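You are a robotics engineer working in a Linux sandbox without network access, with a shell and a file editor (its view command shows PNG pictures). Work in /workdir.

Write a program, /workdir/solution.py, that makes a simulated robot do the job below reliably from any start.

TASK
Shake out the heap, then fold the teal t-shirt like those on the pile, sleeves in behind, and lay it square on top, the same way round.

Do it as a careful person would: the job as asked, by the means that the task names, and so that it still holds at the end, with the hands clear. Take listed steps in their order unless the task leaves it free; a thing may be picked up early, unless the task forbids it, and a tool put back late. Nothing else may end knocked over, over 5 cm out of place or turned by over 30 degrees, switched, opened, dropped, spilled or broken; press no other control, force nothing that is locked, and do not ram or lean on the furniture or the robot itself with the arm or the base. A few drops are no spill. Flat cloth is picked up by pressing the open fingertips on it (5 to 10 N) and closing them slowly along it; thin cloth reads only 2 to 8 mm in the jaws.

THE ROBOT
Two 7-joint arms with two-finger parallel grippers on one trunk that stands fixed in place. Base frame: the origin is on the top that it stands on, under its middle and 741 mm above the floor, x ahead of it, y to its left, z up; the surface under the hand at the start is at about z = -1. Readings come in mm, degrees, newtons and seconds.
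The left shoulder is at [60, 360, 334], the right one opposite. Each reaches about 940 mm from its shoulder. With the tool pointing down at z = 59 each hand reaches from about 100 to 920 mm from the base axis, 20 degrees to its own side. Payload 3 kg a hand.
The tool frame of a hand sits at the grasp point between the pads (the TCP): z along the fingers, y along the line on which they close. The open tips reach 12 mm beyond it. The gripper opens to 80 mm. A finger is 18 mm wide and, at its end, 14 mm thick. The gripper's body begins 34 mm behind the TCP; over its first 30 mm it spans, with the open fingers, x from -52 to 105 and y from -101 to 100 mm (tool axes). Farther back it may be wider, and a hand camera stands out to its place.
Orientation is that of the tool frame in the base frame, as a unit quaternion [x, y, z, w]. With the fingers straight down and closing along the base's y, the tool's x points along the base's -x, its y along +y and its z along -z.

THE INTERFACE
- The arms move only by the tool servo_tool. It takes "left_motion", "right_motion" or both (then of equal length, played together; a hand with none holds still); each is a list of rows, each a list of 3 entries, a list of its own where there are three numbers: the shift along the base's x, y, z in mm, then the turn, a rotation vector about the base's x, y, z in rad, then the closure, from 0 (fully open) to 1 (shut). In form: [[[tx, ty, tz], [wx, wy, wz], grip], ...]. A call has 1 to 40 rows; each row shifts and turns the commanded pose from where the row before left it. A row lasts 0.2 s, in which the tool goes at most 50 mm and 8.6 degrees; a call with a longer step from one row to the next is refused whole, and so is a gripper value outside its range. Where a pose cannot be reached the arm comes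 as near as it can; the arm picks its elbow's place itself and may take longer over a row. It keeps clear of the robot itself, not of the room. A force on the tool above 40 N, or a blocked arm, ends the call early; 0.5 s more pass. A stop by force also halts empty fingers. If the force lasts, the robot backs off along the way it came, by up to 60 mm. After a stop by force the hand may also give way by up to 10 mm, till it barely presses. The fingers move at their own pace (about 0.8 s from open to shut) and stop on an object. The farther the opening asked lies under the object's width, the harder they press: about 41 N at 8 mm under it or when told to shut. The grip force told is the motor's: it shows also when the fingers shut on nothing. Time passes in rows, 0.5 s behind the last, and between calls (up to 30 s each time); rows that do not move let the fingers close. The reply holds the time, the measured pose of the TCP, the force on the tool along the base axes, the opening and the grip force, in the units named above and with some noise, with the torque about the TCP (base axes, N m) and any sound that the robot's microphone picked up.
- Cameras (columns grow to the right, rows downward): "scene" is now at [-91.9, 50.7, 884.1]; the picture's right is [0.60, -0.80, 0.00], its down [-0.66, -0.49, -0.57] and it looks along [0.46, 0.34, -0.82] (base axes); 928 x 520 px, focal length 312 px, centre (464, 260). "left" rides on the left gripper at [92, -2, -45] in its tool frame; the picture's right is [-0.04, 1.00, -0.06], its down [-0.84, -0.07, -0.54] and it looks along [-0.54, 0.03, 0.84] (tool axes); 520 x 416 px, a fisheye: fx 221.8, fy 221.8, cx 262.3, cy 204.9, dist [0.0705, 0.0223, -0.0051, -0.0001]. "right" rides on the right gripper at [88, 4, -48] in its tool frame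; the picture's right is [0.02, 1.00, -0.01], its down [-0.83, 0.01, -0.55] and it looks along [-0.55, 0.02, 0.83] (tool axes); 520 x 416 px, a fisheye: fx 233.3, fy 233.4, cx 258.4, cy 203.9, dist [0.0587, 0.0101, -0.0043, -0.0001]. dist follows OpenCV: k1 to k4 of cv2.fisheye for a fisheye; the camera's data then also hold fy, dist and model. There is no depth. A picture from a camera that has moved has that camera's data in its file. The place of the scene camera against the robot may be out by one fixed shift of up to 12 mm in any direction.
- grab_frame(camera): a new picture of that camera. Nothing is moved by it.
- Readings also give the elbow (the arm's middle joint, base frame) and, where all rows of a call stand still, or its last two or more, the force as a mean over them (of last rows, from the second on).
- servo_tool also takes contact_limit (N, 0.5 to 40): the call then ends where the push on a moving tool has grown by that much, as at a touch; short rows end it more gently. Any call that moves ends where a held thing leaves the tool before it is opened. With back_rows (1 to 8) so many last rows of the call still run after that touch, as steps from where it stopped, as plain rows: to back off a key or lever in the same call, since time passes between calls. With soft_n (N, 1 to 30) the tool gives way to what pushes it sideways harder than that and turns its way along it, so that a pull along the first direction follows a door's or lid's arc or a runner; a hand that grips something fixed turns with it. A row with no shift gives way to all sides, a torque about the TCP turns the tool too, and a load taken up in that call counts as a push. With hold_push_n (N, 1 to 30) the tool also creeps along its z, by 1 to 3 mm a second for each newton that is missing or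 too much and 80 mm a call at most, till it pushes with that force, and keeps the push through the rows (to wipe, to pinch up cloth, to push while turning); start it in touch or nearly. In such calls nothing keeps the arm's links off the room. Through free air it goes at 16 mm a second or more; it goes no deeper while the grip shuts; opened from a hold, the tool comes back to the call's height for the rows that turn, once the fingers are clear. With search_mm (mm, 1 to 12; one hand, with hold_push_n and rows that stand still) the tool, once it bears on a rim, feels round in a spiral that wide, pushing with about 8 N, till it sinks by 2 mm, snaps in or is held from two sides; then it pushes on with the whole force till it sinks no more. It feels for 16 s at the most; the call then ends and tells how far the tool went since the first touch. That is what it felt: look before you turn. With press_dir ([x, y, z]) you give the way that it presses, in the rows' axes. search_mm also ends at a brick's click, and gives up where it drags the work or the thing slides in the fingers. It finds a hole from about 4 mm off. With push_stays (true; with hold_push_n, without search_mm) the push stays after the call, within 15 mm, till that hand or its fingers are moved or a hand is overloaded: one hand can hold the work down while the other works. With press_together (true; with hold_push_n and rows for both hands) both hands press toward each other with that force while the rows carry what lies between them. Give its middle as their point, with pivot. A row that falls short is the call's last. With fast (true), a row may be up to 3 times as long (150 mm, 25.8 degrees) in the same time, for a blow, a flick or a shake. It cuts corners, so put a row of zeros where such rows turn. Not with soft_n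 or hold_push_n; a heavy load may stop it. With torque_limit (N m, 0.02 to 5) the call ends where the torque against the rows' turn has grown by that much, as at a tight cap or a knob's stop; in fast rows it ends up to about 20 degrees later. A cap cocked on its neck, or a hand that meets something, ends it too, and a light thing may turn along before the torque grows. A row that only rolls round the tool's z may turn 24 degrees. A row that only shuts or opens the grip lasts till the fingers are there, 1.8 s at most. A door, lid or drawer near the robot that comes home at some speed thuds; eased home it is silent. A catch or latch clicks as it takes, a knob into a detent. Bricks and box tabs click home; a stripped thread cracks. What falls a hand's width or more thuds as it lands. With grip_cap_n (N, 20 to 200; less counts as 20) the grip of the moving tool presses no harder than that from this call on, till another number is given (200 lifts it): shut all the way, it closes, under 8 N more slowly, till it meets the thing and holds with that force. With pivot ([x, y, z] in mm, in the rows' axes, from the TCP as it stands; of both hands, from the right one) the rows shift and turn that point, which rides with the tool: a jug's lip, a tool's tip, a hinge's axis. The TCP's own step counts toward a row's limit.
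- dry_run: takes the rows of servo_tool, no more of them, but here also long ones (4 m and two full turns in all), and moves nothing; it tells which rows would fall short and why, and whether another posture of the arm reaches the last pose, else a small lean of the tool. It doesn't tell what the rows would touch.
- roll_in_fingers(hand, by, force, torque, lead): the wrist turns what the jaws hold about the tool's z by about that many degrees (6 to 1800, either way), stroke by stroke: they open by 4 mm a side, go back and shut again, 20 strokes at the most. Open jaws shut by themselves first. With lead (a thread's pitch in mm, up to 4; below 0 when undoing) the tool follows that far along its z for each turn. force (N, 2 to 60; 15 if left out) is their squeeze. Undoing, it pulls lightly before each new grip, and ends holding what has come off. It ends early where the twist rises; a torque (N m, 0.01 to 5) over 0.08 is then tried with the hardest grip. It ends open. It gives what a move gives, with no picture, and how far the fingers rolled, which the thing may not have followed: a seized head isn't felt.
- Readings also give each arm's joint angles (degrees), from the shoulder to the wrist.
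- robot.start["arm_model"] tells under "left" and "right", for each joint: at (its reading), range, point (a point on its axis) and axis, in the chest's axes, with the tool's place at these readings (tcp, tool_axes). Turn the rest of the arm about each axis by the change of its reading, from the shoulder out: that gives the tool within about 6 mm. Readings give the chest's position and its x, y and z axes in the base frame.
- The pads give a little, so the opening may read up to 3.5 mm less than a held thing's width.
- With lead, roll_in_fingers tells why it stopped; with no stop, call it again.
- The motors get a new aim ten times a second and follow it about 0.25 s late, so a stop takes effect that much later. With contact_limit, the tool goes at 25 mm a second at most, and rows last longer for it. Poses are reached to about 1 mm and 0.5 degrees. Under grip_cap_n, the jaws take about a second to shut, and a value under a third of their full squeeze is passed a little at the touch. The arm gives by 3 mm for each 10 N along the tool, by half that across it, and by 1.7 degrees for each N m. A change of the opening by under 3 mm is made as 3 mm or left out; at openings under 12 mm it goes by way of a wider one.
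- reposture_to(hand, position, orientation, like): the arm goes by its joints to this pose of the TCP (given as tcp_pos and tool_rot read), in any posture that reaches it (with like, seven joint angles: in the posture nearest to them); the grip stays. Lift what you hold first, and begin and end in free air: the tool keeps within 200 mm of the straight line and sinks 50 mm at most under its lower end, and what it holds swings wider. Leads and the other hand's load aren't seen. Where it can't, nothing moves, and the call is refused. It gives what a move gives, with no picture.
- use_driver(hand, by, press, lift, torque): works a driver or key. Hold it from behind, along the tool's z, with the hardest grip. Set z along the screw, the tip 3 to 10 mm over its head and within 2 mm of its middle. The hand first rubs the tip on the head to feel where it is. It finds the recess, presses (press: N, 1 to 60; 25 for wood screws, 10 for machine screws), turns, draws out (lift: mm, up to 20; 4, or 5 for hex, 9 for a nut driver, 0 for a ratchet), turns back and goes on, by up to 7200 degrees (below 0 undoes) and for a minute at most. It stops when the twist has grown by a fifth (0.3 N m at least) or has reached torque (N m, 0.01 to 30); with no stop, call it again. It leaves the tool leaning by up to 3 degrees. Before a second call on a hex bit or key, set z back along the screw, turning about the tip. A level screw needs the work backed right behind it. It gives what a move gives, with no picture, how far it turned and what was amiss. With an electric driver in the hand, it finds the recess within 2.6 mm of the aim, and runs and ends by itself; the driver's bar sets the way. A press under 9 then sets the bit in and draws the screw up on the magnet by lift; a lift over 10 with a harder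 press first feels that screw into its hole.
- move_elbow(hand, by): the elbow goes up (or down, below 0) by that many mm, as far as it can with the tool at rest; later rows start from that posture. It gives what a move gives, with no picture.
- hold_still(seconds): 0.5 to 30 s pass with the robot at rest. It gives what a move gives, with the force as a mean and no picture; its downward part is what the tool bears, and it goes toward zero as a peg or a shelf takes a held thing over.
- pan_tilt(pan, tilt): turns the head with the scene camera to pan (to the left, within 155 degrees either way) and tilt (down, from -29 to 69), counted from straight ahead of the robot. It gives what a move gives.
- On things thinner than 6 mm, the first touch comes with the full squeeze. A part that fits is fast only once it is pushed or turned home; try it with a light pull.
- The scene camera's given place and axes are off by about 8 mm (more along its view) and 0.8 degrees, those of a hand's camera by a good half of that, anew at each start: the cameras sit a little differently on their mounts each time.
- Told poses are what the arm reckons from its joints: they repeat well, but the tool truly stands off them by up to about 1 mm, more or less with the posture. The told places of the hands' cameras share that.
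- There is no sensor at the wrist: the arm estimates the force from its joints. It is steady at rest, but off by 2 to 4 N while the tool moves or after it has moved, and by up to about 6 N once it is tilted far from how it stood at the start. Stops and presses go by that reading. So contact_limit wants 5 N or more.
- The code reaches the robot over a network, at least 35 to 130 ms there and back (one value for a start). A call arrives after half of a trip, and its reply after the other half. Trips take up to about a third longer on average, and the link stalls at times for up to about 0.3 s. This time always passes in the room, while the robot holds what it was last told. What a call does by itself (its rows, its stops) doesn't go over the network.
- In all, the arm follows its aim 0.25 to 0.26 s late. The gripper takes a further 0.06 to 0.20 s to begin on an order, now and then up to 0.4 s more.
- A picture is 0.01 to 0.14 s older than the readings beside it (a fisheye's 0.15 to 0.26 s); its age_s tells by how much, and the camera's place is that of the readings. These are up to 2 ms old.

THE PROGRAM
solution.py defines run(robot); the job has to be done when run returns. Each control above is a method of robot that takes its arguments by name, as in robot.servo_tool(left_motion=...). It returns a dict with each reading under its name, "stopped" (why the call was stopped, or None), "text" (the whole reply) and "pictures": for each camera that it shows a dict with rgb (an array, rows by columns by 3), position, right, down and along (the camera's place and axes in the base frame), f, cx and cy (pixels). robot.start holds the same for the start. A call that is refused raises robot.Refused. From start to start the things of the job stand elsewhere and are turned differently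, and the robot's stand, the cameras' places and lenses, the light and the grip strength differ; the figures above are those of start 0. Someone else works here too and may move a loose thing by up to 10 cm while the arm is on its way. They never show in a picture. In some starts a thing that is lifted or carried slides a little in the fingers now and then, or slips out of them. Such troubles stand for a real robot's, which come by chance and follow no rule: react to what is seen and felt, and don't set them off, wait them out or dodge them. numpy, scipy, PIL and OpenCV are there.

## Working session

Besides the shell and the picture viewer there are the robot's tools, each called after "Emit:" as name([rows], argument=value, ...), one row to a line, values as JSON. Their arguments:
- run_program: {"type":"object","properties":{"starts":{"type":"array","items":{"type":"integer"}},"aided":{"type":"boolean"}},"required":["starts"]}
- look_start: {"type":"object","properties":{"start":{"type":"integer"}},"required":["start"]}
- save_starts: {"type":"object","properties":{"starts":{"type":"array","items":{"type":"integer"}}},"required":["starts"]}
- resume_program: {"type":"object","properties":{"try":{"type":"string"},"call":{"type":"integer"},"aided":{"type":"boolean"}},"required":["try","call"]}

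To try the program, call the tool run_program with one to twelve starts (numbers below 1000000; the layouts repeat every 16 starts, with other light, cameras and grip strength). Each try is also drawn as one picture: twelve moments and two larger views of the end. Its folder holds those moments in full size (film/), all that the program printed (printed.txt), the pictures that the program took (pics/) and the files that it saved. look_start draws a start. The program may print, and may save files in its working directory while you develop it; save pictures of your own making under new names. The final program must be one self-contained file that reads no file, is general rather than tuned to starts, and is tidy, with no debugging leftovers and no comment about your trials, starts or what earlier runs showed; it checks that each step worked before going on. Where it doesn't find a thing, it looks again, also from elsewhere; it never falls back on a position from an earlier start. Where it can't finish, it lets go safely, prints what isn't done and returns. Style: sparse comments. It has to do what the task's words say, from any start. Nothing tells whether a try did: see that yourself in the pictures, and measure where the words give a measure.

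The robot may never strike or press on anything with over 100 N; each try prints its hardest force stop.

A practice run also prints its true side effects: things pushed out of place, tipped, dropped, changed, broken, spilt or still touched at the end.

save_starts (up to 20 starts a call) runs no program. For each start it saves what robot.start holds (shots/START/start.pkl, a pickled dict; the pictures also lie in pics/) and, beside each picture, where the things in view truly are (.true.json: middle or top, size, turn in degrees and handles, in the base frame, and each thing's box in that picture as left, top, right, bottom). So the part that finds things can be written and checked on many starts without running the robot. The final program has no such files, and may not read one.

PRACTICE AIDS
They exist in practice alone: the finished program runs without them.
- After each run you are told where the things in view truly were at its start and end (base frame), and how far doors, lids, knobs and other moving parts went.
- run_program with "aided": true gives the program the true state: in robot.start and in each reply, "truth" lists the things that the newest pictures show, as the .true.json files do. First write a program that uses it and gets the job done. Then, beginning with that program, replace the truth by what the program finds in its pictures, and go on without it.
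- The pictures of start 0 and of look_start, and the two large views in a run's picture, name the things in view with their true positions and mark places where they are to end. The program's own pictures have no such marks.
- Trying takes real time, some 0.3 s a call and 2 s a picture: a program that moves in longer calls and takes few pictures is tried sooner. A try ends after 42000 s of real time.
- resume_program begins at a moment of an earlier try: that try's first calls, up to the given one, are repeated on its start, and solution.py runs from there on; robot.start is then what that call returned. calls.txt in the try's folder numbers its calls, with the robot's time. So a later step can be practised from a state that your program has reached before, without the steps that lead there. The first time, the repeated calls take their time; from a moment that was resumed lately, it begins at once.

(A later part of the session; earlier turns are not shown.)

View /tmp/m0.png

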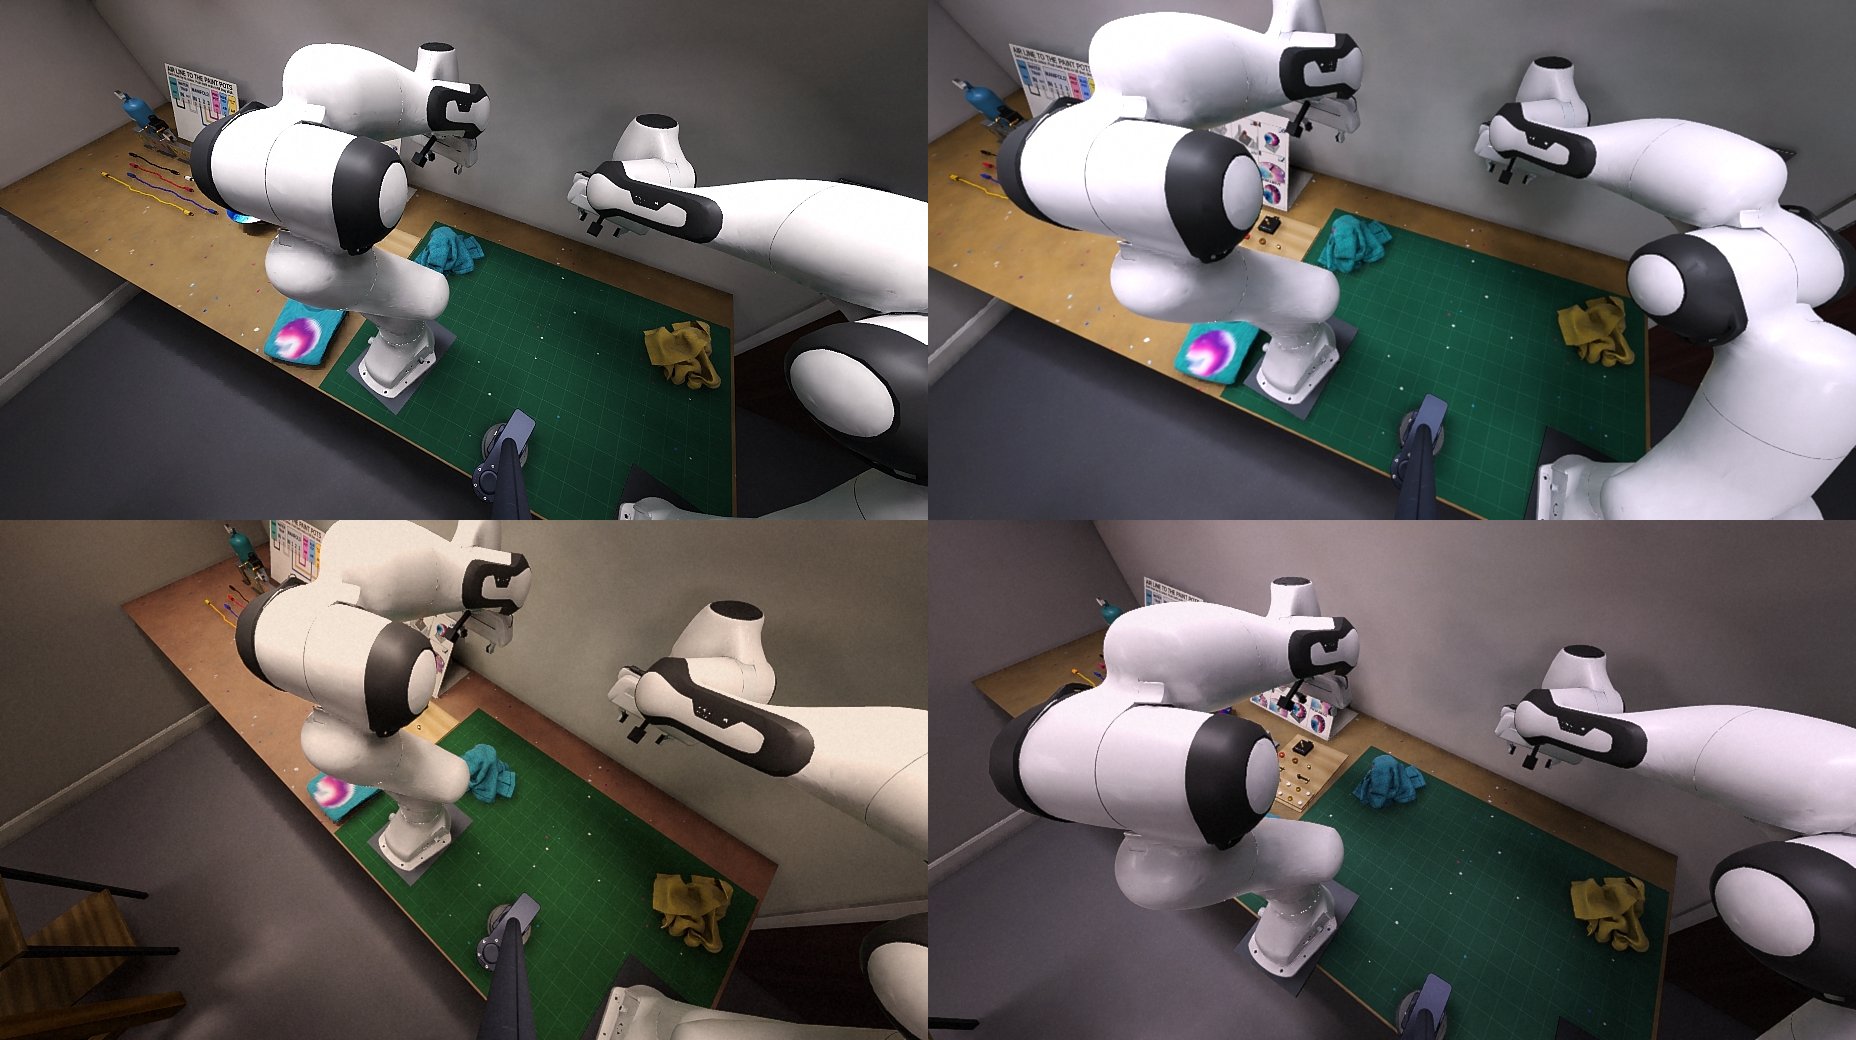

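View /tmp/m1.png

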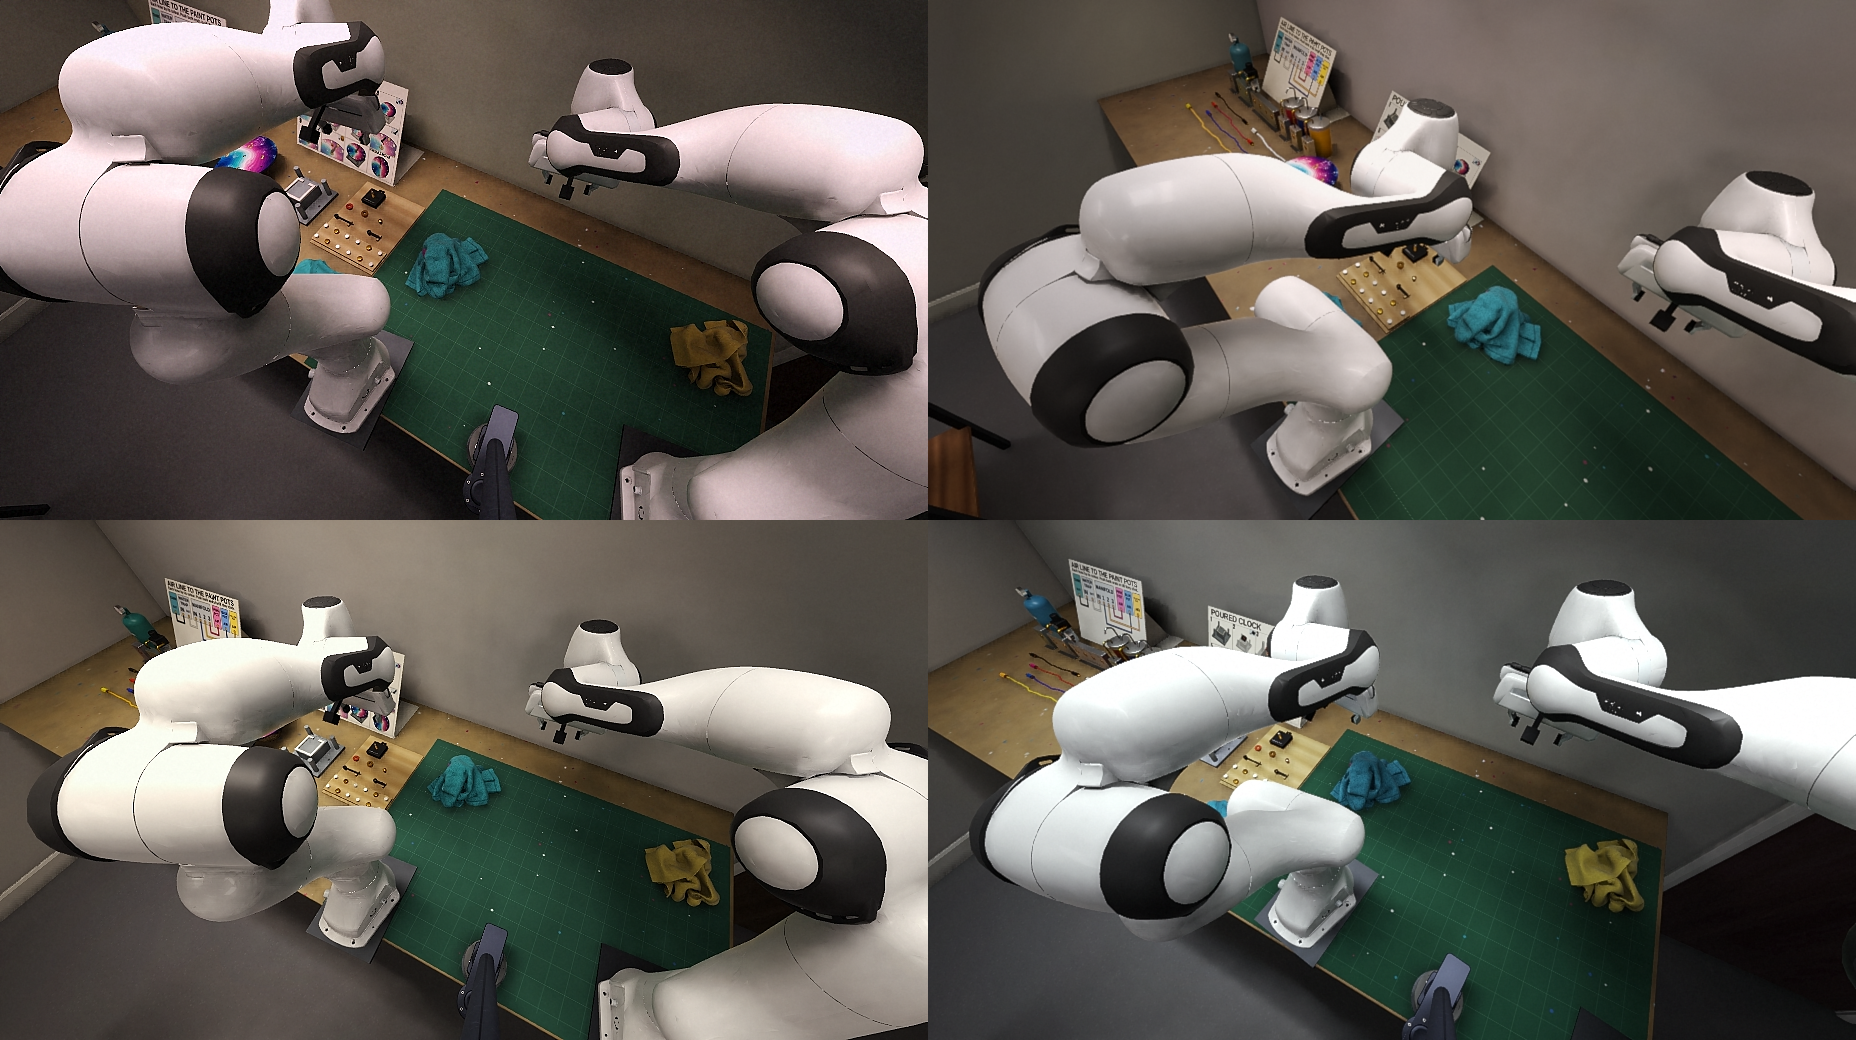

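View /tmp/m2.png

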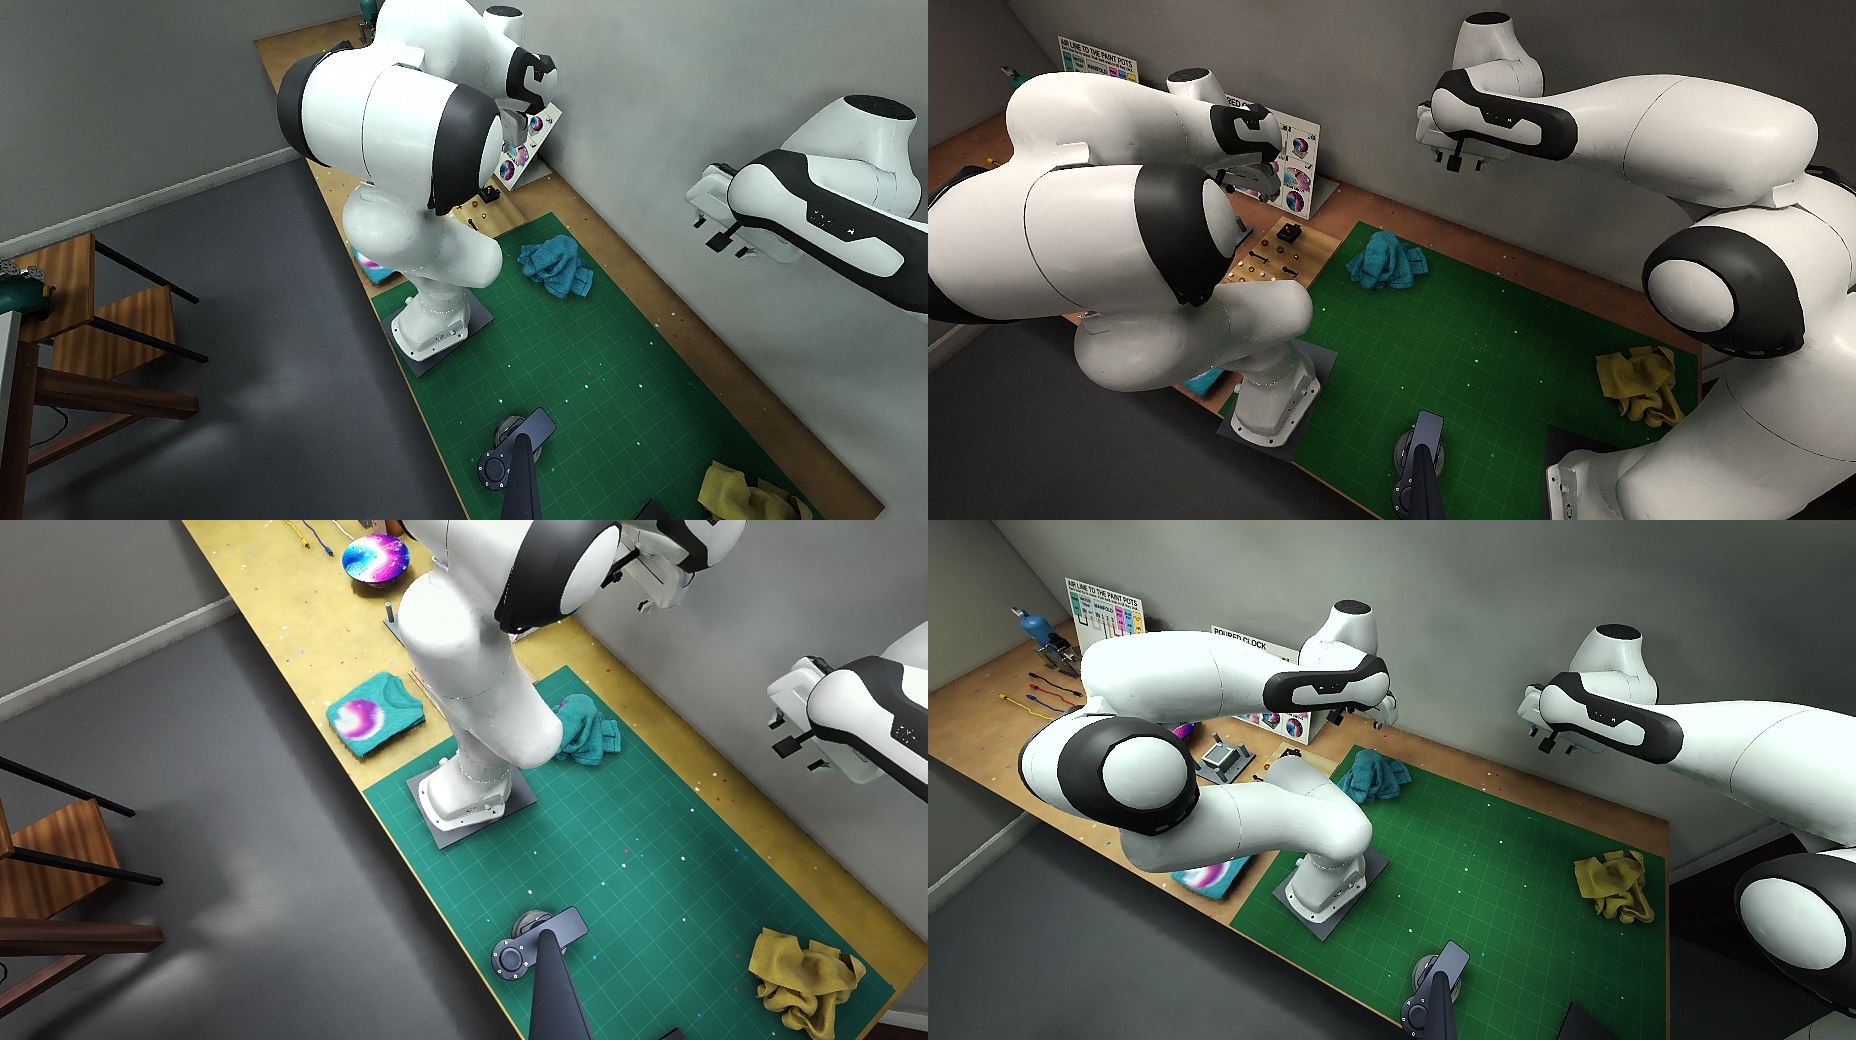

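View /tmp/m3.png

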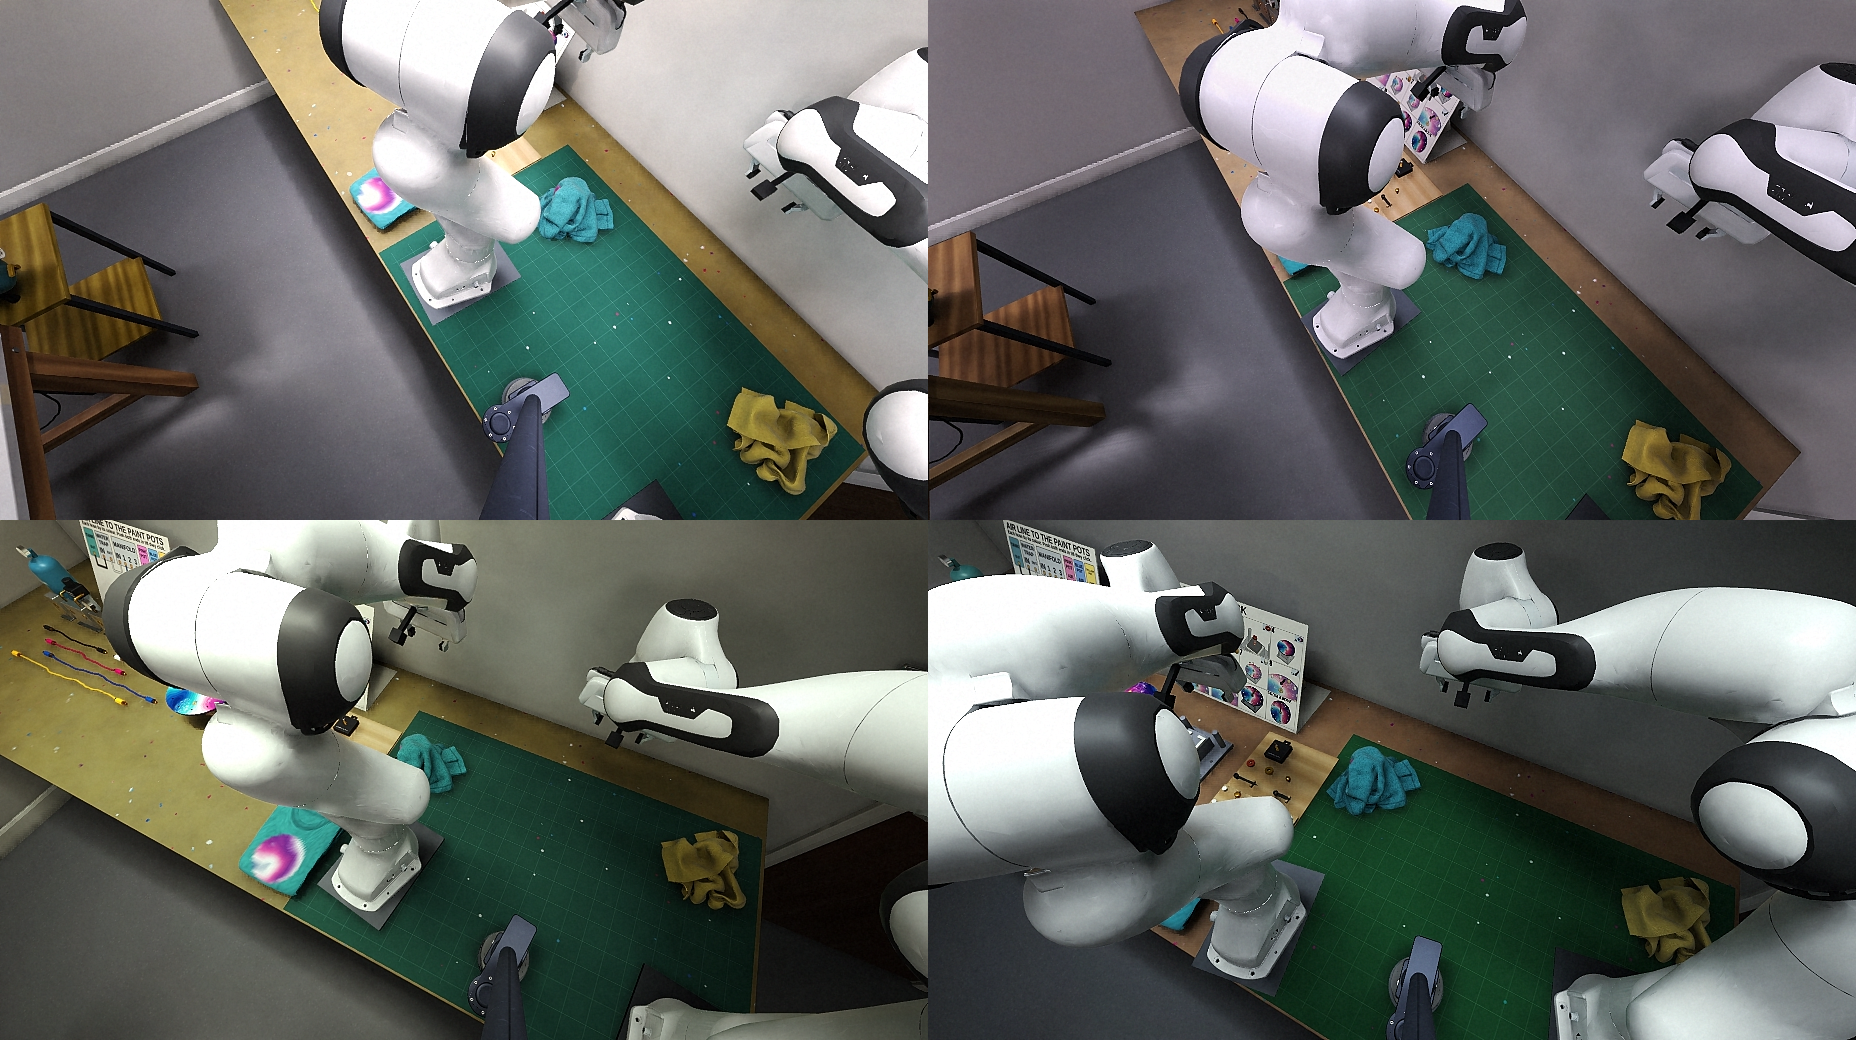

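```bash
cd /workdir; python3 -c "
import json,pickle
for s in range(16):
    seen={}
    for c in ['scene','left','right']:
        for t in json.load(open(f'shots/{s}/pics/000_{c}.true.json'))['things']:
            seen[t['name']]=t
    d=pickle.load(open(f'shots/{s}/start.pkl','rb'))
    print(s,list(seen), d['left_tcp_pos'], d['right_tcp_pos'], d['head pan, tilt'], d['pictures']['scene']['position'], d['pictures']['scene']['f'])
    for k in seen:
        if 'shirt' in k or 'pile' in k or 'towel' in k or 'board' in k: print('    ',seen[k])
"
```

```text
0 ['teal t-shirt', 'centre cap', 'clock movement', 'hour hand', 'hour marker', 'dial nut', 'quarter marker', 'clock parts board', 'yellow towel'] [436.5, 510.6, 328.8] [530.0, 79.7, 281.0] [36.6, 55.1] [-91.9  50.7 884.1] 312.4
     {'name': 'teal t-shirt', 'centre': [365.0, 460.0, 31.0], 'corners': [[255.0, 487.0, 2.0], [438.0, 357.0, 7.0], [471.0, 441.0, 0.0], [273.0, 540.0, 2.0]], 'top_z': 110.0, 'own_corners': [[289.0, 437.0, 0.0], [357.0, 462.0, 0.0], [436.0, 376.0, 0.0], [294.0, 522.0, 0.0]], 'lies_open': 0.21, 'neck': [451.0, 458.0, 4.0], 'box': [393, -47, 540, 138]}
     {'name': 'clock parts board', 'centre': [214.0, 671.0, 8.0], 'size': [230.0, 280.0, 18.0], 'yaw': -79.0, 'tilt': 0, 'foot_top_z': [-1.0, 16.0]}
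     {'name': 'yellow towel', 'centre': [488.0, -278.0, 23.0], 'corners': [[384.0, -259.0, 21.0], [453.0, -374.0, 22.0], [612.0, -276.0, 5.0], [498.0, -174.0, 0.0]], 'top_z': 78.0, 'own_corners': [[384.0, -259.0, 21.0], [464.0, -347.0, 0.0], [582.0, -244.0, 0.0], [415.0, -225.0, 0.0]], 'lies_open': 0.19, 'box': [-27, 28, 106, 193]}
1 ['teal t-shirt', 'centre cap', 'clock movement', 'hour hand', 'dial nut', 'hour marker', 'quarter marker'] [454.6, 499.1, 359.7] [631.7, 59.3, 264.5] [26.5, 58.8] [-88.8  35.5 878.7] 332.9
     {'name': 'teal t-shirt', 'centre': [388.0, 414.0, 27.0], 'corners': [[276.0, 432.0, -2.0], [469.0, 317.0, 3.0], [495.0, 403.0, -4.0], [290.0, 487.0, -2.0]], 'top_z': 106.0, 'own_corners': [[314.0, 386.0, -4.0], [380.0, 416.0, -4.0], [465.0, 336.0, -4.0], [312.0, 471.0, -4.0]], 'lies_open': 0.21, 'neck': [474.0, 419.0, 0.0], 'box': [383, -49, 502, 68]}
2 ['teal t-shirt', 'centre cap', 'clock movement', 'hour hand', 'dial nut', 'hour marker', 'quarter marker', 'clock parts board', 'rubber washer'] [439.7, 508.3, 345.0] [483.2, 47.3, 327.0] [42.2, 61.5] [-103.9   50.9  875.1] 313.4
     {'name': 'teal t-shirt', 'centre': [291.0, 349.0, 30.0], 'corners': [[219.0, 436.0, 2.0], [288.0, 222.0, 7.0], [365.0, 270.0, 0.0], [265.0, 469.0, 2.0]], 'top_z': 109.0, 'own_corners': [[216.0, 376.0, 0.0], [286.0, 356.0, 0.0], [298.0, 239.0, -1.0], [271.0, 442.0, -1.0]], 'lies_open': 0.21, 'neck': [359.0, 296.0, 3.0], 'box': [350, -50, 527, 102]}
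     {'name': 'clock parts board', 'centre': [268.0, 662.0, 7.0], 'size': [230.0, 280.0, 18.0], 'yaw': -90.0, 'tilt': 0, 'foot_top_z': [-2.0, 16.0], 'box': [466, 16, 529, 108]}
3 ['teal t-shirt', 'hour marker', 'quarter marker', 'hour hand', 'centre cap', 'clock parts board', 'dial nut', 'clock movement'] [413.6, 529.2, 349.9] [587.7, 14.7, 281.3] [30.0, 51.2] [-82.1  44.9 890. ] 329.0
     {'name': 'teal t-shirt', 'centre': [516.0, 381.0, 27.0], 'corners': [[409.0, 417.0, -1.0], [580.0, 270.0, 4.0], [620.0, 351.0, -3.0], [432.0, 469.0, -1.0]], 'top_z': 106.0, 'own_corners': [[438.0, 365.0, -3.0], [509.0, 383.0, -3.0], [579.0, 290.0, -4.0], [451.0, 449.0, -4.0]], 'lies_open': 0.21, 'neck': [602.0, 370.0, 0.0], 'box': [397, 23, 539, 188]}
     {'name': 'clock parts board', 'centre': [421.0, 684.0, 4.0], 'size': [230.0, 280.0, 18.0], 'yaw': -88.0, 'tilt': 0, 'foot_top_z': [-5.0, 13.0], 'box': [524, 136, 535, 155]}
4 ['teal t-shirt', 'centre cap', 'hour hand', 'quarter marker', 'hour marker', 'dial nut', 'clock parts board', 'minute hand', 'clock movement'] [426.0, 507.2, 364.8] [565.4, 24.5, 259.7] [21.1, 57.8] [-84.4  29.2 880.1] 360.6
     {'name': 'teal t-shirt', 'centre': [388.0, 273.0, 24.0], 'corners': [[280.0, 304.0, -4.0], [458.0, 167.0, 1.0], [494.0, 250.0, -6.0], [299.0, 357.0, -4.0]], 'top_z': 104.0, 'own_corners': [[312.0, 253.0, -6.0], [381.0, 276.0, -6.0], [456.0, 186.0, -6.0], [320.0, 338.0, -6.0]], 'lies_open': 0.21, 'neck': [475.0, 268.0, -2.0], 'box': [323, -76, 529, 122]}
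     {'name': 'clock parts board', 'centre': [445.0, 550.0, 1.0], 'size': [230.0, 280.0, 18.0], 'yaw': -98.0, 'tilt': 0, 'foot_top_z': [-7.0, 10.0], 'box': [408, -45, 546, 165]}
5 ['teal t-shirt', 'hour marker', 'quarter marker', 'hour hand', 'centre cap', 'clock parts board', 'dial nut', 'folded teal t-shirt'] [327.6, 400.1, 315.2] [540.0, 8.1, 290.8] [44.7, 49.4] [-94.4  64.8 892.9] 415.5
     {'name': 'teal t-shirt', 'centre': [483.0, 270.0, 25.0], 'corners': [[411.0, 357.0, -3.0], [480.0, 143.0, 2.0], [557.0, 191.0, -5.0], [457.0, 389.0, -3.0]], 'top_z': 105.0, 'own_corners': [[409.0, 297.0, -5.0], [478.0, 276.0, -5.0], [489.0, 160.0, -5.0], [463.0, 362.0, -5.0]], 'lies_open': 0.2, 'neck': [551.0, 216.0, -1.0], 'box': [343, 62, 480, 191]}
     {'name': 'clock parts board', 'centre': [434.0, 540.0, 2.0], 'size': [230.0, 280.0, 18.0], 'yaw': -97.0, 'tilt': 0, 'foot_top_z': [-6.0, 11.0], 'box': [423, 18, 530, 201]}
     {'name': 'folded teal t-shirt', 'centre': [145.0, 555.0, 23.0], 'corners': [[38.0, 633.0, 23.0], [25.0, 495.0, 23.0], [225.0, 454.0, 29.0], [242.0, 639.0, 31.0]], 'top_z': 34.0}
6 ['teal t-shirt', 'centre cap', 'hour hand', 'quarter marker', 'hour marker', 'dial nut', 'clock parts board', 'minute hand', 'clock movement'] [385.2, 497.0, 314.0] [546.5, 3.2, 290.0] [22.3, 54.9] [-81.2  32.3 884.4] 321.6
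     {'name': 'teal t-shirt', 'centre': [467.0, 244.0, 26.0], 'corners': [[378.0, 313.0, -3.0], [491.0, 119.0, 2.0], [556.0, 182.0, -4.0], [416.0, 355.0, -2.0]], 'top_z': 105.0, 'own_corners': [[388.0, 254.0, -5.0], [461.0, 248.0, -5.0], [497.0, 137.0, -5.0], [428.0, 330.0, -5.0]], 'lies_open': 0.21, 'neck': [545.0, 205.0, -1.0], 'box': [333, 41, 485, 187]}
     {'name': 'clock parts board', 'centre': [400.0, 546.0, 3.0], 'size': [230.0, 280.0, 18.0], 'yaw': -94.0, 'tilt': 0, 'foot_top_z': [-6.0, 12.0], 'box': [437, 40, 524, 202]}
7 ['teal t-shirt', 'hour marker', 'quarter marker', 'centre cap', 'hour hand', 'clock parts board', 'dial nut'] [329.9, 477.1, 331.0] [478.8, 79.0, 366.2] [33.6, 55.1] [-89.3  47.1 884.1] 351.8
     {'name': 'teal t-shirt', 'centre': [375.0, 449.0, 28.0], 'corners': [[265.0, 475.0, 0.0], [449.0, 346.0, 5.0], [482.0, 430.0, -2.0], [283.0, 529.0, 0.0]], 'top_z': 108.0, 'own_corners': [[299.0, 426.0, -2.0], [368.0, 451.0, -2.0], [446.0, 365.0, -3.0], [304.0, 511.0, -3.0]], 'lies_open': 0.21, 'neck': [462.0, 447.0, 2.0], 'box': [382, -21, 539, 148]}
     {'name': 'clock parts board', 'centre': [277.0, 744.0, 5.0], 'size': [230.0, 280.0, 18.0], 'yaw': -84.0, 'tilt': 0, 'foot_top_z': [-4.0, 14.0], 'box': [495, 37, 542, 119]}
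8 ['teal t-shirt', 'centre cap', 'dial nut', 'clock movement', 'hour hand', 'rubber washer', 'clock parts board', 'hour marker', 'minute hand', 'quarter marker'] [387.9, 569.2, 301.3] [516.9, 34.3, 339.4] [51.2, 60.1] [-111.2   60.6  877. ] 322.9
     {'name': 'teal t-shirt', 'centre': [411.0, 272.0, 23.0], 'corners': [[341.0, 361.0, -5.0], [404.0, 145.0, 0.0], [482.0, 191.0, -7.0], [388.0, 392.0, -5.0]], 'top_z': 103.0, 'own_corners': [[337.0, 302.0, -7.0], [406.0, 279.0, -7.0], [413.0, 162.0, -7.0], [393.0, 365.0, -7.0]], 'lies_open': 0.21, 'neck': [477.0, 216.0, -3.0], 'box': [318, 3, 468, 136]}
     {'name': 'clock parts board', 'centre': [349.0, 584.0, 0.0], 'size': [230.0, 280.0, 18.0], 'yaw': -99.0, 'tilt': 0, 'foot_top_z': [-8.0, 9.0], 'box': [409, -21, 523, 144]}
9 ['teal t-shirt', 'dial nut', 'centre cap', 'minute hand', 'rubber washer', 'hour marker', 'hour hand', 'quarter marker', 'clock parts board', 'clock movement'] [371.5, 555.7, 276.6] [552.2, 89.5, 352.2] [19.2, 56.3] [-81.4  27.3 882.3] 346.3
     {'name': 'teal t-shirt', 'centre': [447.0, 231.0, 32.0], 'corners': [[366.0, 310.0, 3.0], [458.0, 105.0, 8.0], [529.0, 160.0, 2.0], [408.0, 347.0, 4.0]], 'top_z': 111.0, 'own_corners': [[370.0, 250.0, 1.0], [442.0, 237.0, 1.0], [465.0, 123.0, 1.0], [417.0, 321.0, 1.0]], 'lies_open': 0.2, 'neck': [520.0, 185.0, 5.0], 'box': [268, -2, 420, 124]}
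     {'name': 'clock parts board', 'centre': [368.0, 526.0, 9.0], 'size': [230.0, 280.0, 18.0], 'yaw': -98.0, 'tilt': 0, 'foot_top_z': [0.0, 18.0], 'box': [364, -48, 519, 150]}
10 ['teal t-shirt', 'centre cap', 'clock movement', 'dial nut', 'clock parts board'] [455.4, 494.0, 299.4] [508.7, 83.0, 285.9] [63.7, 67.0] [-130.4   60.   868.3] 389.1
     {'name': 'teal t-shirt', 'centre': [331.0, 378.0, 22.0], 'corners': [[221.0, 401.0, -7.0], [408.0, 276.0, -2.0], [438.0, 361.0, -8.0], [237.0, 456.0, -6.0]], 'top_z': 101.0, 'own_corners': [[256.0, 353.0, -9.0], [324.0, 380.0, -9.0], [404.0, 295.0, -9.0], [259.0, 438.0, -9.0]], 'lies_open': 0.21, 'neck': [418.0, 378.0, -5.0], 'box': [365, -62, 555, 136]}
     {'name': 'clock parts board', 'centre': [190.0, 655.0, -1.0], 'size': [230.0, 280.0, 18.0], 'yaw': -81.0, 'tilt': 0, 'foot_top_z': [-10.0, 8.0], 'box': [517, 45, 543, 84]}
11 ['teal t-shirt', 'centre cap', 'hour marker', 'hour hand', 'quarter marker', 'clock movement', 'dial nut', 'clock parts board', 'yellow towel', 'rubber washer'] [337.3, 488.2, 278.9] [556.4, 76.0, 282.4] [37.5, 55.4] [-93.1  51.4 883.5] 328.0
     {'name': 'teal t-shirt', 'centre': [338.0, 477.0, 23.0], 'corners': [[228.0, 503.0, -5.0], [412.0, 373.0, 0.0], [444.0, 458.0, -7.0], [246.0, 557.0, -5.0]], 'top_z': 102.0, 'own_corners': [[262.0, 454.0, -7.0], [330.0, 479.0, -7.0], [409.0, 393.0, -8.0], [267.0, 539.0, -8.0]], 'lies_open': 0.2, 'neck': [424.0, 475.0, -4.0], 'box': [425, -29, 528, 101]}
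     {'name': 'clock parts board', 'centre': [158.0, 689.0, 0.0], 'size': [230.0, 280.0, 18.0], 'yaw': -77.0, 'tilt': 0, 'foot_top_z': [-9.0, 9.0]}
     {'name': 'yellow towel', 'centre': [474.0, -248.0, 15.0], 'corners': [[369.0, -233.0, 13.0], [443.0, -344.0, 14.0], [597.0, -240.0, -3.0], [479.0, -143.0, -8.0]], 'top_z': 70.0, 'own_corners': [[369.0, -233.0, 13.0], [453.0, -318.0, -8.0], [566.0, -209.0, -8.0], [399.0, -198.0, -8.0]], 'lies_open': 0.19, 'box': [30, 22, 163, 182]}
12 ['teal t-shirt', 'centre cap', 'clock movement', 'dial nut', 'hour hand', 'hour marker', 'clock parts board', 'quarter marker', 'rubber washer', 'minute hand'] [410.4, 557.6, 370.4] [592.6, 106.2, 281.5] [60.1, 67.4] [-127.1   57.5  867.8] 358.9
     {'name': 'teal t-shirt', 'centre': [369.0, 353.0, 30.0], 'corners': [[258.0, 374.0, 2.0], [447.0, 253.0, 7.0], [476.0, 338.0, 0.0], [273.0, 429.0, 2.0]], 'top_z': 110.0, 'own_corners': [[294.0, 326.0, 0.0], [361.0, 355.0, 0.0], [443.0, 272.0, -1.0], [295.0, 411.0, -1.0]], 'lies_open': 0.2, 'neck': [455.0, 354.0, 3.0], 'box': [352, -60, 524, 92]}
     {'name': 'clock parts board', 'centre': [271.0, 655.0, 7.0], 'size': [230.0, 280.0, 18.0], 'yaw': -86.0, 'tilt': 0, 'foot_top_z': [-2.0, 16.0]}
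13 ['teal t-shirt', 'centre cap', 'hour hand', 'dial nut', 'clock movement', 'hour marker', 'quarter marker', 'clock parts board', 'rubber washer', 'minute hand'] [431.3, 515.1, 361.6] [550.4, 13.3, 348.8] [50.2, 60.9] [-111.    58.9  875.9] 349.4
     {'name': 'teal t-shirt', 'centre': [387.0, 326.0, 28.0], 'corners': [[304.0, 403.0, 0.0], [400.0, 200.0, 5.0], [470.0, 257.0, -2.0], [345.0, 441.0, 0.0]], 'top_z': 107.0, 'own_corners': [[309.0, 343.0, -2.0], [381.0, 332.0, -2.0], [407.0, 218.0, -3.0], [355.0, 415.0, -3.0]], 'lies_open': 0.21, 'neck': [461.0, 282.0, 1.0], 'box': [362, -30, 516, 129]}
     {'name': 'clock parts board', 'centre': [349.0, 642.0, 5.0], 'size': [230.0, 280.0, 18.0], 'yaw': -97.0, 'tilt': 0, 'foot_top_z': [-4.0, 14.0], 'box': [484, 80, 518, 139]}
14 ['teal t-shirt', 'centre cap', 'clock movement', 'hour hand', 'dial nut', 'yellow towel', 'hour marker', 'clock parts board', 'quarter marker'] [452.8, 496.1, 305.6] [484.3, 24.7, 264.3] [32.9, 59.9] [-94.5  42.4 877.3] 367.4
     {'name': 'teal t-shirt', 'centre': [290.0, 431.0, 22.0], 'corners': [[185.0, 471.0, -6.0], [351.0, 320.0, -1.0], [394.0, 399.0, -8.0], [209.0, 522.0, -6.0]], 'top_z': 101.0, 'own_corners': [[212.0, 418.0, -8.0], [283.0, 434.0, -8.0], [351.0, 339.0, -9.0], [227.0, 501.0, -9.0]], 'lies_open': 0.2, 'neck': [376.0, 419.0, -5.0], 'box': [399, -34, 518, 111]}
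     {'name': 'yellow towel', 'centre': [434.0, -309.0, 14.0], 'corners': [[331.0, -285.0, 12.0], [393.0, -403.0, 13.0], [557.0, -314.0, -4.0], [450.0, -205.0, -9.0]], 'top_z': 69.0, 'own_corners': [[331.0, -285.0, 12.0], [406.0, -377.0, -9.0], [529.0, -280.0, -9.0], [364.0, -252.0, -9.0]], 'lies_open': 0.19, 'box': [-21, 41, 118, 208]}
     {'name': 'clock parts board', 'centre': [213.0, 654.0, -1.0], 'size': [230.0, 280.0, 18.0], 'yaw': -82.0, 'tilt': 0, 'foot_top_z': [-10.0, 8.0], 'box': [509, 84, 513, 90]}
15 ['teal t-shirt', 'rubber washer', 'minute hand', 'dial nut', 'quarter marker', 'hour marker', 'clock movement', 'centre cap', 'clock parts board', 'hour hand'] [362.4, 560.1, 301.8] [529.4, 53.6, 293.9] [17.4, 57.6] [-82.3  24.3 880.5] 386.2
     {'name': 'teal t-shirt', 'centre': [418.0, 235.0, 30.0], 'corners': [[327.0, 301.0, 2.0], [446.0, 111.0, 6.0], [508.0, 176.0, 0.0], [363.0, 344.0, 2.0]], 'top_z': 109.0, 'own_corners': [[339.0, 243.0, -1.0], [412.0, 239.0, -1.0], [451.0, 129.0, -1.0], [376.0, 319.0, -1.0]], 'lies_open': 0.21, 'neck': [497.0, 199.0, 3.0], 'box': [304, 1, 471, 150]}
     {'name': 'clock parts board', 'centre': [347.0, 482.0, 7.0], 'size': [230.0, 280.0, 18.0], 'yaw': -98.0, 'tilt': 0, 'foot_top_z': [-2.0, 16.0], 'box': [387, -36, 522, 168]}
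```

Emit:
look_start(start=10)

```text
t: 0.0
left_tcp_pos: [455.4, 494.0, 299.4]
left_tool_rot: [0.0, 1.0, 0.0, 0.0]
left_contact_force: [0.0, 0.0, 0.0]
left_moment: [0.0, 0.0, 0.0]
left_finger_gap: 80.0
left_grip_force: 0.0
left_joint angles: [-19.2, -20.3, 0.5, 145.3, 0.2, 55.1, -18.8]
left_elbow: [30.0, 349.1, 659.0]
right_tcp_pos: [508.7, 83.0, 285.9]
right_tool_rot: [0.0, 1.0, 0.0, 0.0]
right_contact_force: [0.0, 0.0, 0.0]
right_moment: [0.0, 0.0, 0.0]
right_finger_gap: 80.0
right_grip_force: 0.1
right_joint angles: [40.0, 16.5, 5.1, 103.6, -1.7, 60.0, 45.7]
right_elbow: [184.9, -246.0, 614.1]
chest position: [-0.0, 0.1, 333.9]
chest axes: [[1.0, 0.0003, 0.0], [-0.0003, 1.0, 0.0], [0.0, 0.0, 1.0]]
head pan, tilt: [63.7, 67.0]
pictures: runs/002_start10/pics/000_scene.png, runs/002_start10/pics/000_right.png, runs/002_start10/pics/000_left.png
```

View /tmp/a.png

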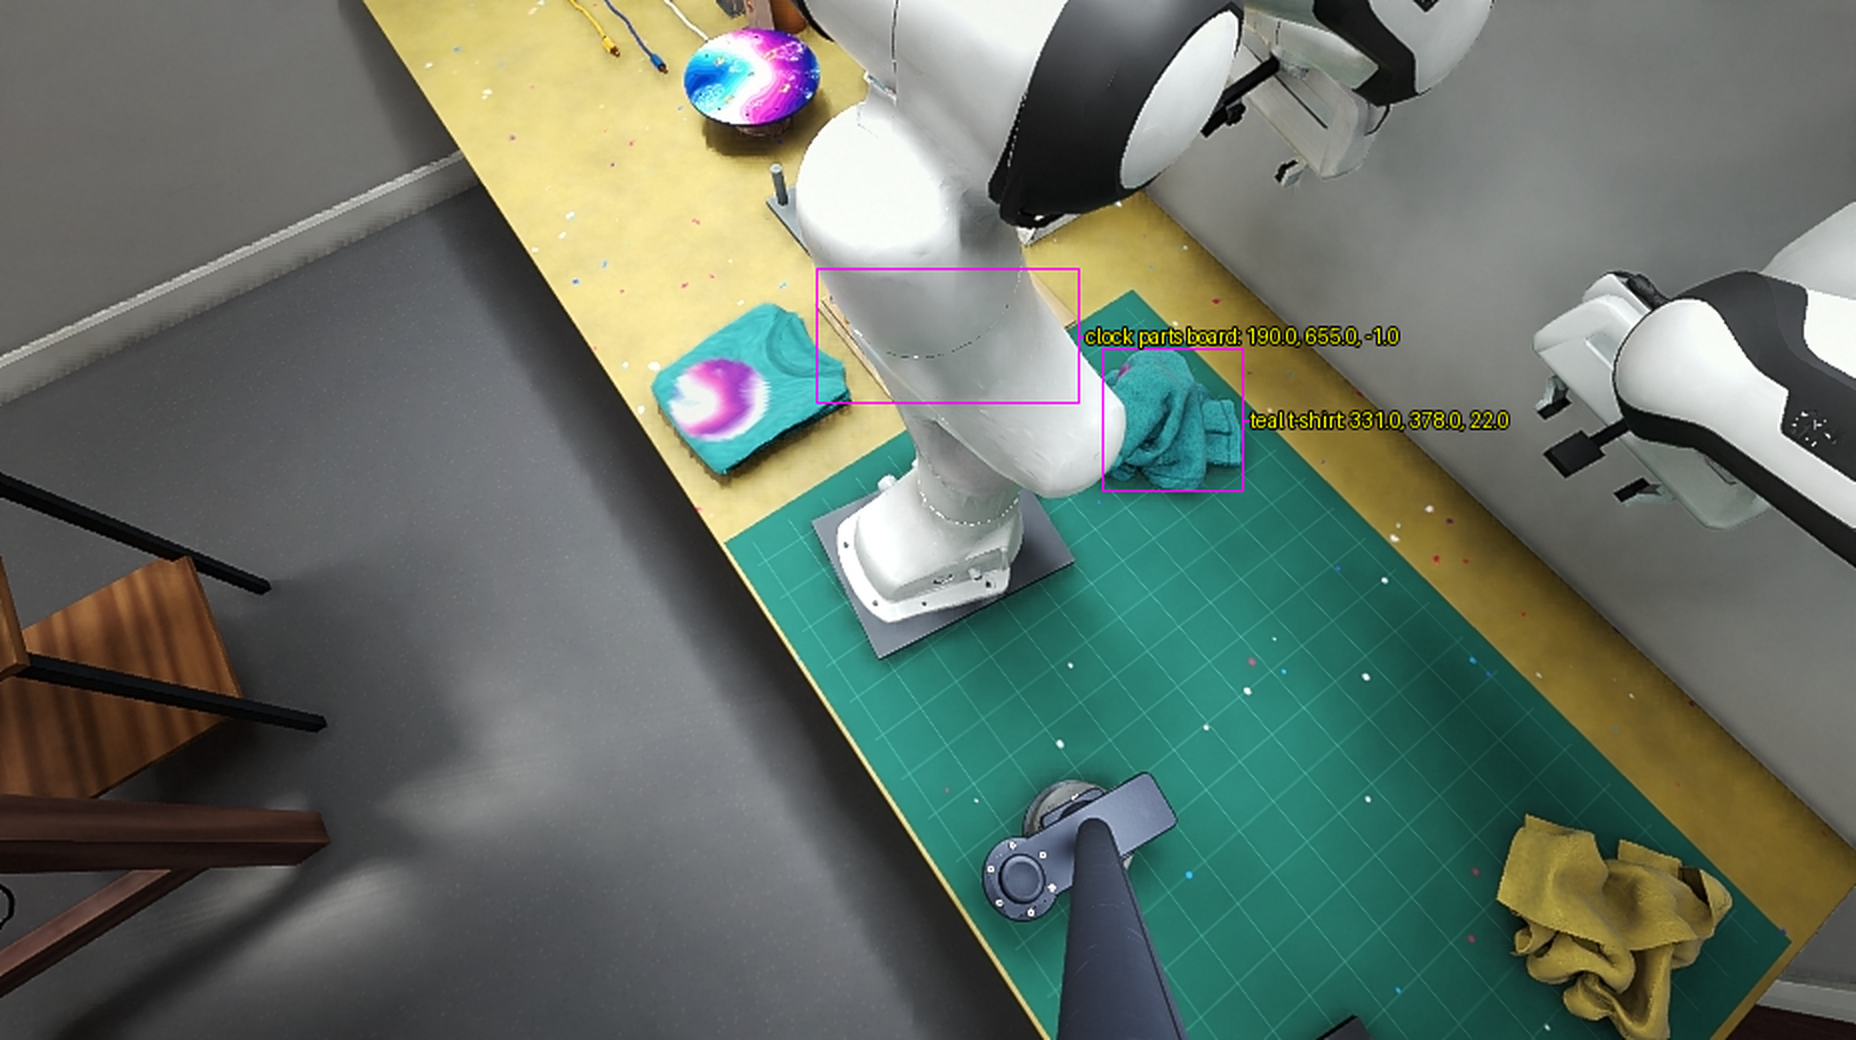

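```bash
mkdir -p /workdir/dev; cd /workdir; cat > dev/base.py <<'EOF'
import pickle
import numpy as np
import cv2
from scipy.spatial.transform import Rotation as Rot

DOWN = Rot.from_quat([0, 1, 0, 0])
HANDS = ("left", "right")


def tool(yaw=0.0, lean=0.0, toward=0.0):
    """Fingers down, turned by yaw, then leaning so that they point toward a heading."""
    a = np.radians(toward)
    axis = np.array([np.sin(a), -np.cos(a), 0.0])
    return Rot.from_rotvec(axis * np.radians(lean)) * Rot.from_euler("z", yaw, degrees=True) * DOWN


class Bot:
    def __init__(self, robot):
        self.r = robot
        self.last = robot.start
        self.grip = {h: 1.0 if robot.start[h + "_finger_gap"] < 25 and robot.start[h + "_grip_force"] > 5 else 1 - robot.start[h + "_finger_gap"] / 80 for h in HANDS}
        self.grip = {h: float(np.clip(g, 0, 1)) for h, g in self.grip.items()}
        self.n = 0

    def pos(self, h):
        return np.array(self.last[h + "_tcp_pos"], float)

    def rot(self, h):
        return Rot.from_quat(self.last[h + "_tool_rot"])

    def rows(self, h, p, r, g, n):
        dp = (np.array(p, float) - self.pos(h)) / n if p is not None else np.zeros(3)
        dw = (r * self.rot(h).inv()).as_rotvec() / n if r is not None else np.zeros(3)
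        g = self.grip[h] if g is None else g
        return [[dp.tolist(), dw.tolist(), float(g)] for _ in range(n)]

    def play(self, rows, **kw):
        n = len(next(iter(rows.values())))
        for i in range(0, n, 40):
            self.last = self.r.servo_tool(**{h + "_motion": v[i:i + 40] for h, v in rows.items()}, **kw)
            for h, v in rows.items():
                self.grip[h] = v[i:i + 40][-1][2]
            if self.last["stopped"]:
                print("  stopped:", self.last["stopped"])
                break
        return self.last

    def move(self, left=None, right=None, step=45.0, turn=8.0, **kw):
        goals = {h: (tuple(g) + (None, None))[:3] for h, g in (("left", left), ("right", right)) if g is not None}
        n = 1
        for h, (p, r, g) in goals.items():
            if p is not None:
                n = max(n, int(np.ceil(np.linalg.norm(np.array(p) - self.pos(h)) / step)))
            if r is not None:
                n = max(n, int(np.ceil(np.degrees((r * self.rot(h).inv()).magnitude()) / turn)))
        return self.play({h: self.rows(h, *g, n) for h, g in goals.items()}, **kw)

    def snap(self, cam, name=None):
        rep = self.r.grab_frame(camera=cam)
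        pic = rep["pictures"][cam]
        self.n += 1
        pickle.dump({"pic": pic, "truth": rep.get("truth")}, open(f"{name or 'snap'}_{self.n:02d}_{cam}.pkl", "wb"))
        for t in rep.get("truth") or []:
            if "shirt" in t["name"]:
                print("   truth", self.n, t)
        return pic

    def say(self, tag):
        L = self.last
        print(tag, "t", L["t"], *[(h, L[h + "_tcp_pos"], L[h + "_contact_force"], L[h + "_finger_gap"], L[h + "_joint angles"]) for h in HANDS])
EOF
cat > dev/e1.py <<'EOF'

def run(robot):
    import time, os
    print(os.getcwd(), [m for m in dir(robot) if not m.startswith('_')])
    b = Bot(robot)
    t0 = time.time()
    rep = b.move(left=([400, 460, 250], tool(0, 20, 180)), right=([400, -300, 300], tool()))
    print(rep["text"], rep.keys(), list(rep["pictures"]), time.time() - t0)
    b.snap("left")
    b.move(left=([400, 460, 170], tool(0, 20, 180)))
    b.snap("left")
    b.move(left=([300, 620, 300], tool(45)))
    b.move(left=([-40, 700, 220], tool(90, 30, 270)))
    b.say("pile")
    b.snap("left")
    b.move(left=([-40, 650, 150], tool(90, 30, 270)))
    b.say("pile")
    b.snap("left")
    b.move(left=([-40, 700, 300], tool(90, 0, 270)))
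    rep = robot.pan_tilt(pan=0, tilt=62)
    print(rep["text"], list(rep["pictures"]))
    b.snap("scene")
    print(time.time() - t0)
EOF
cat dev/base.py dev/e1.py > solution.py
```

```text
(no output)
```

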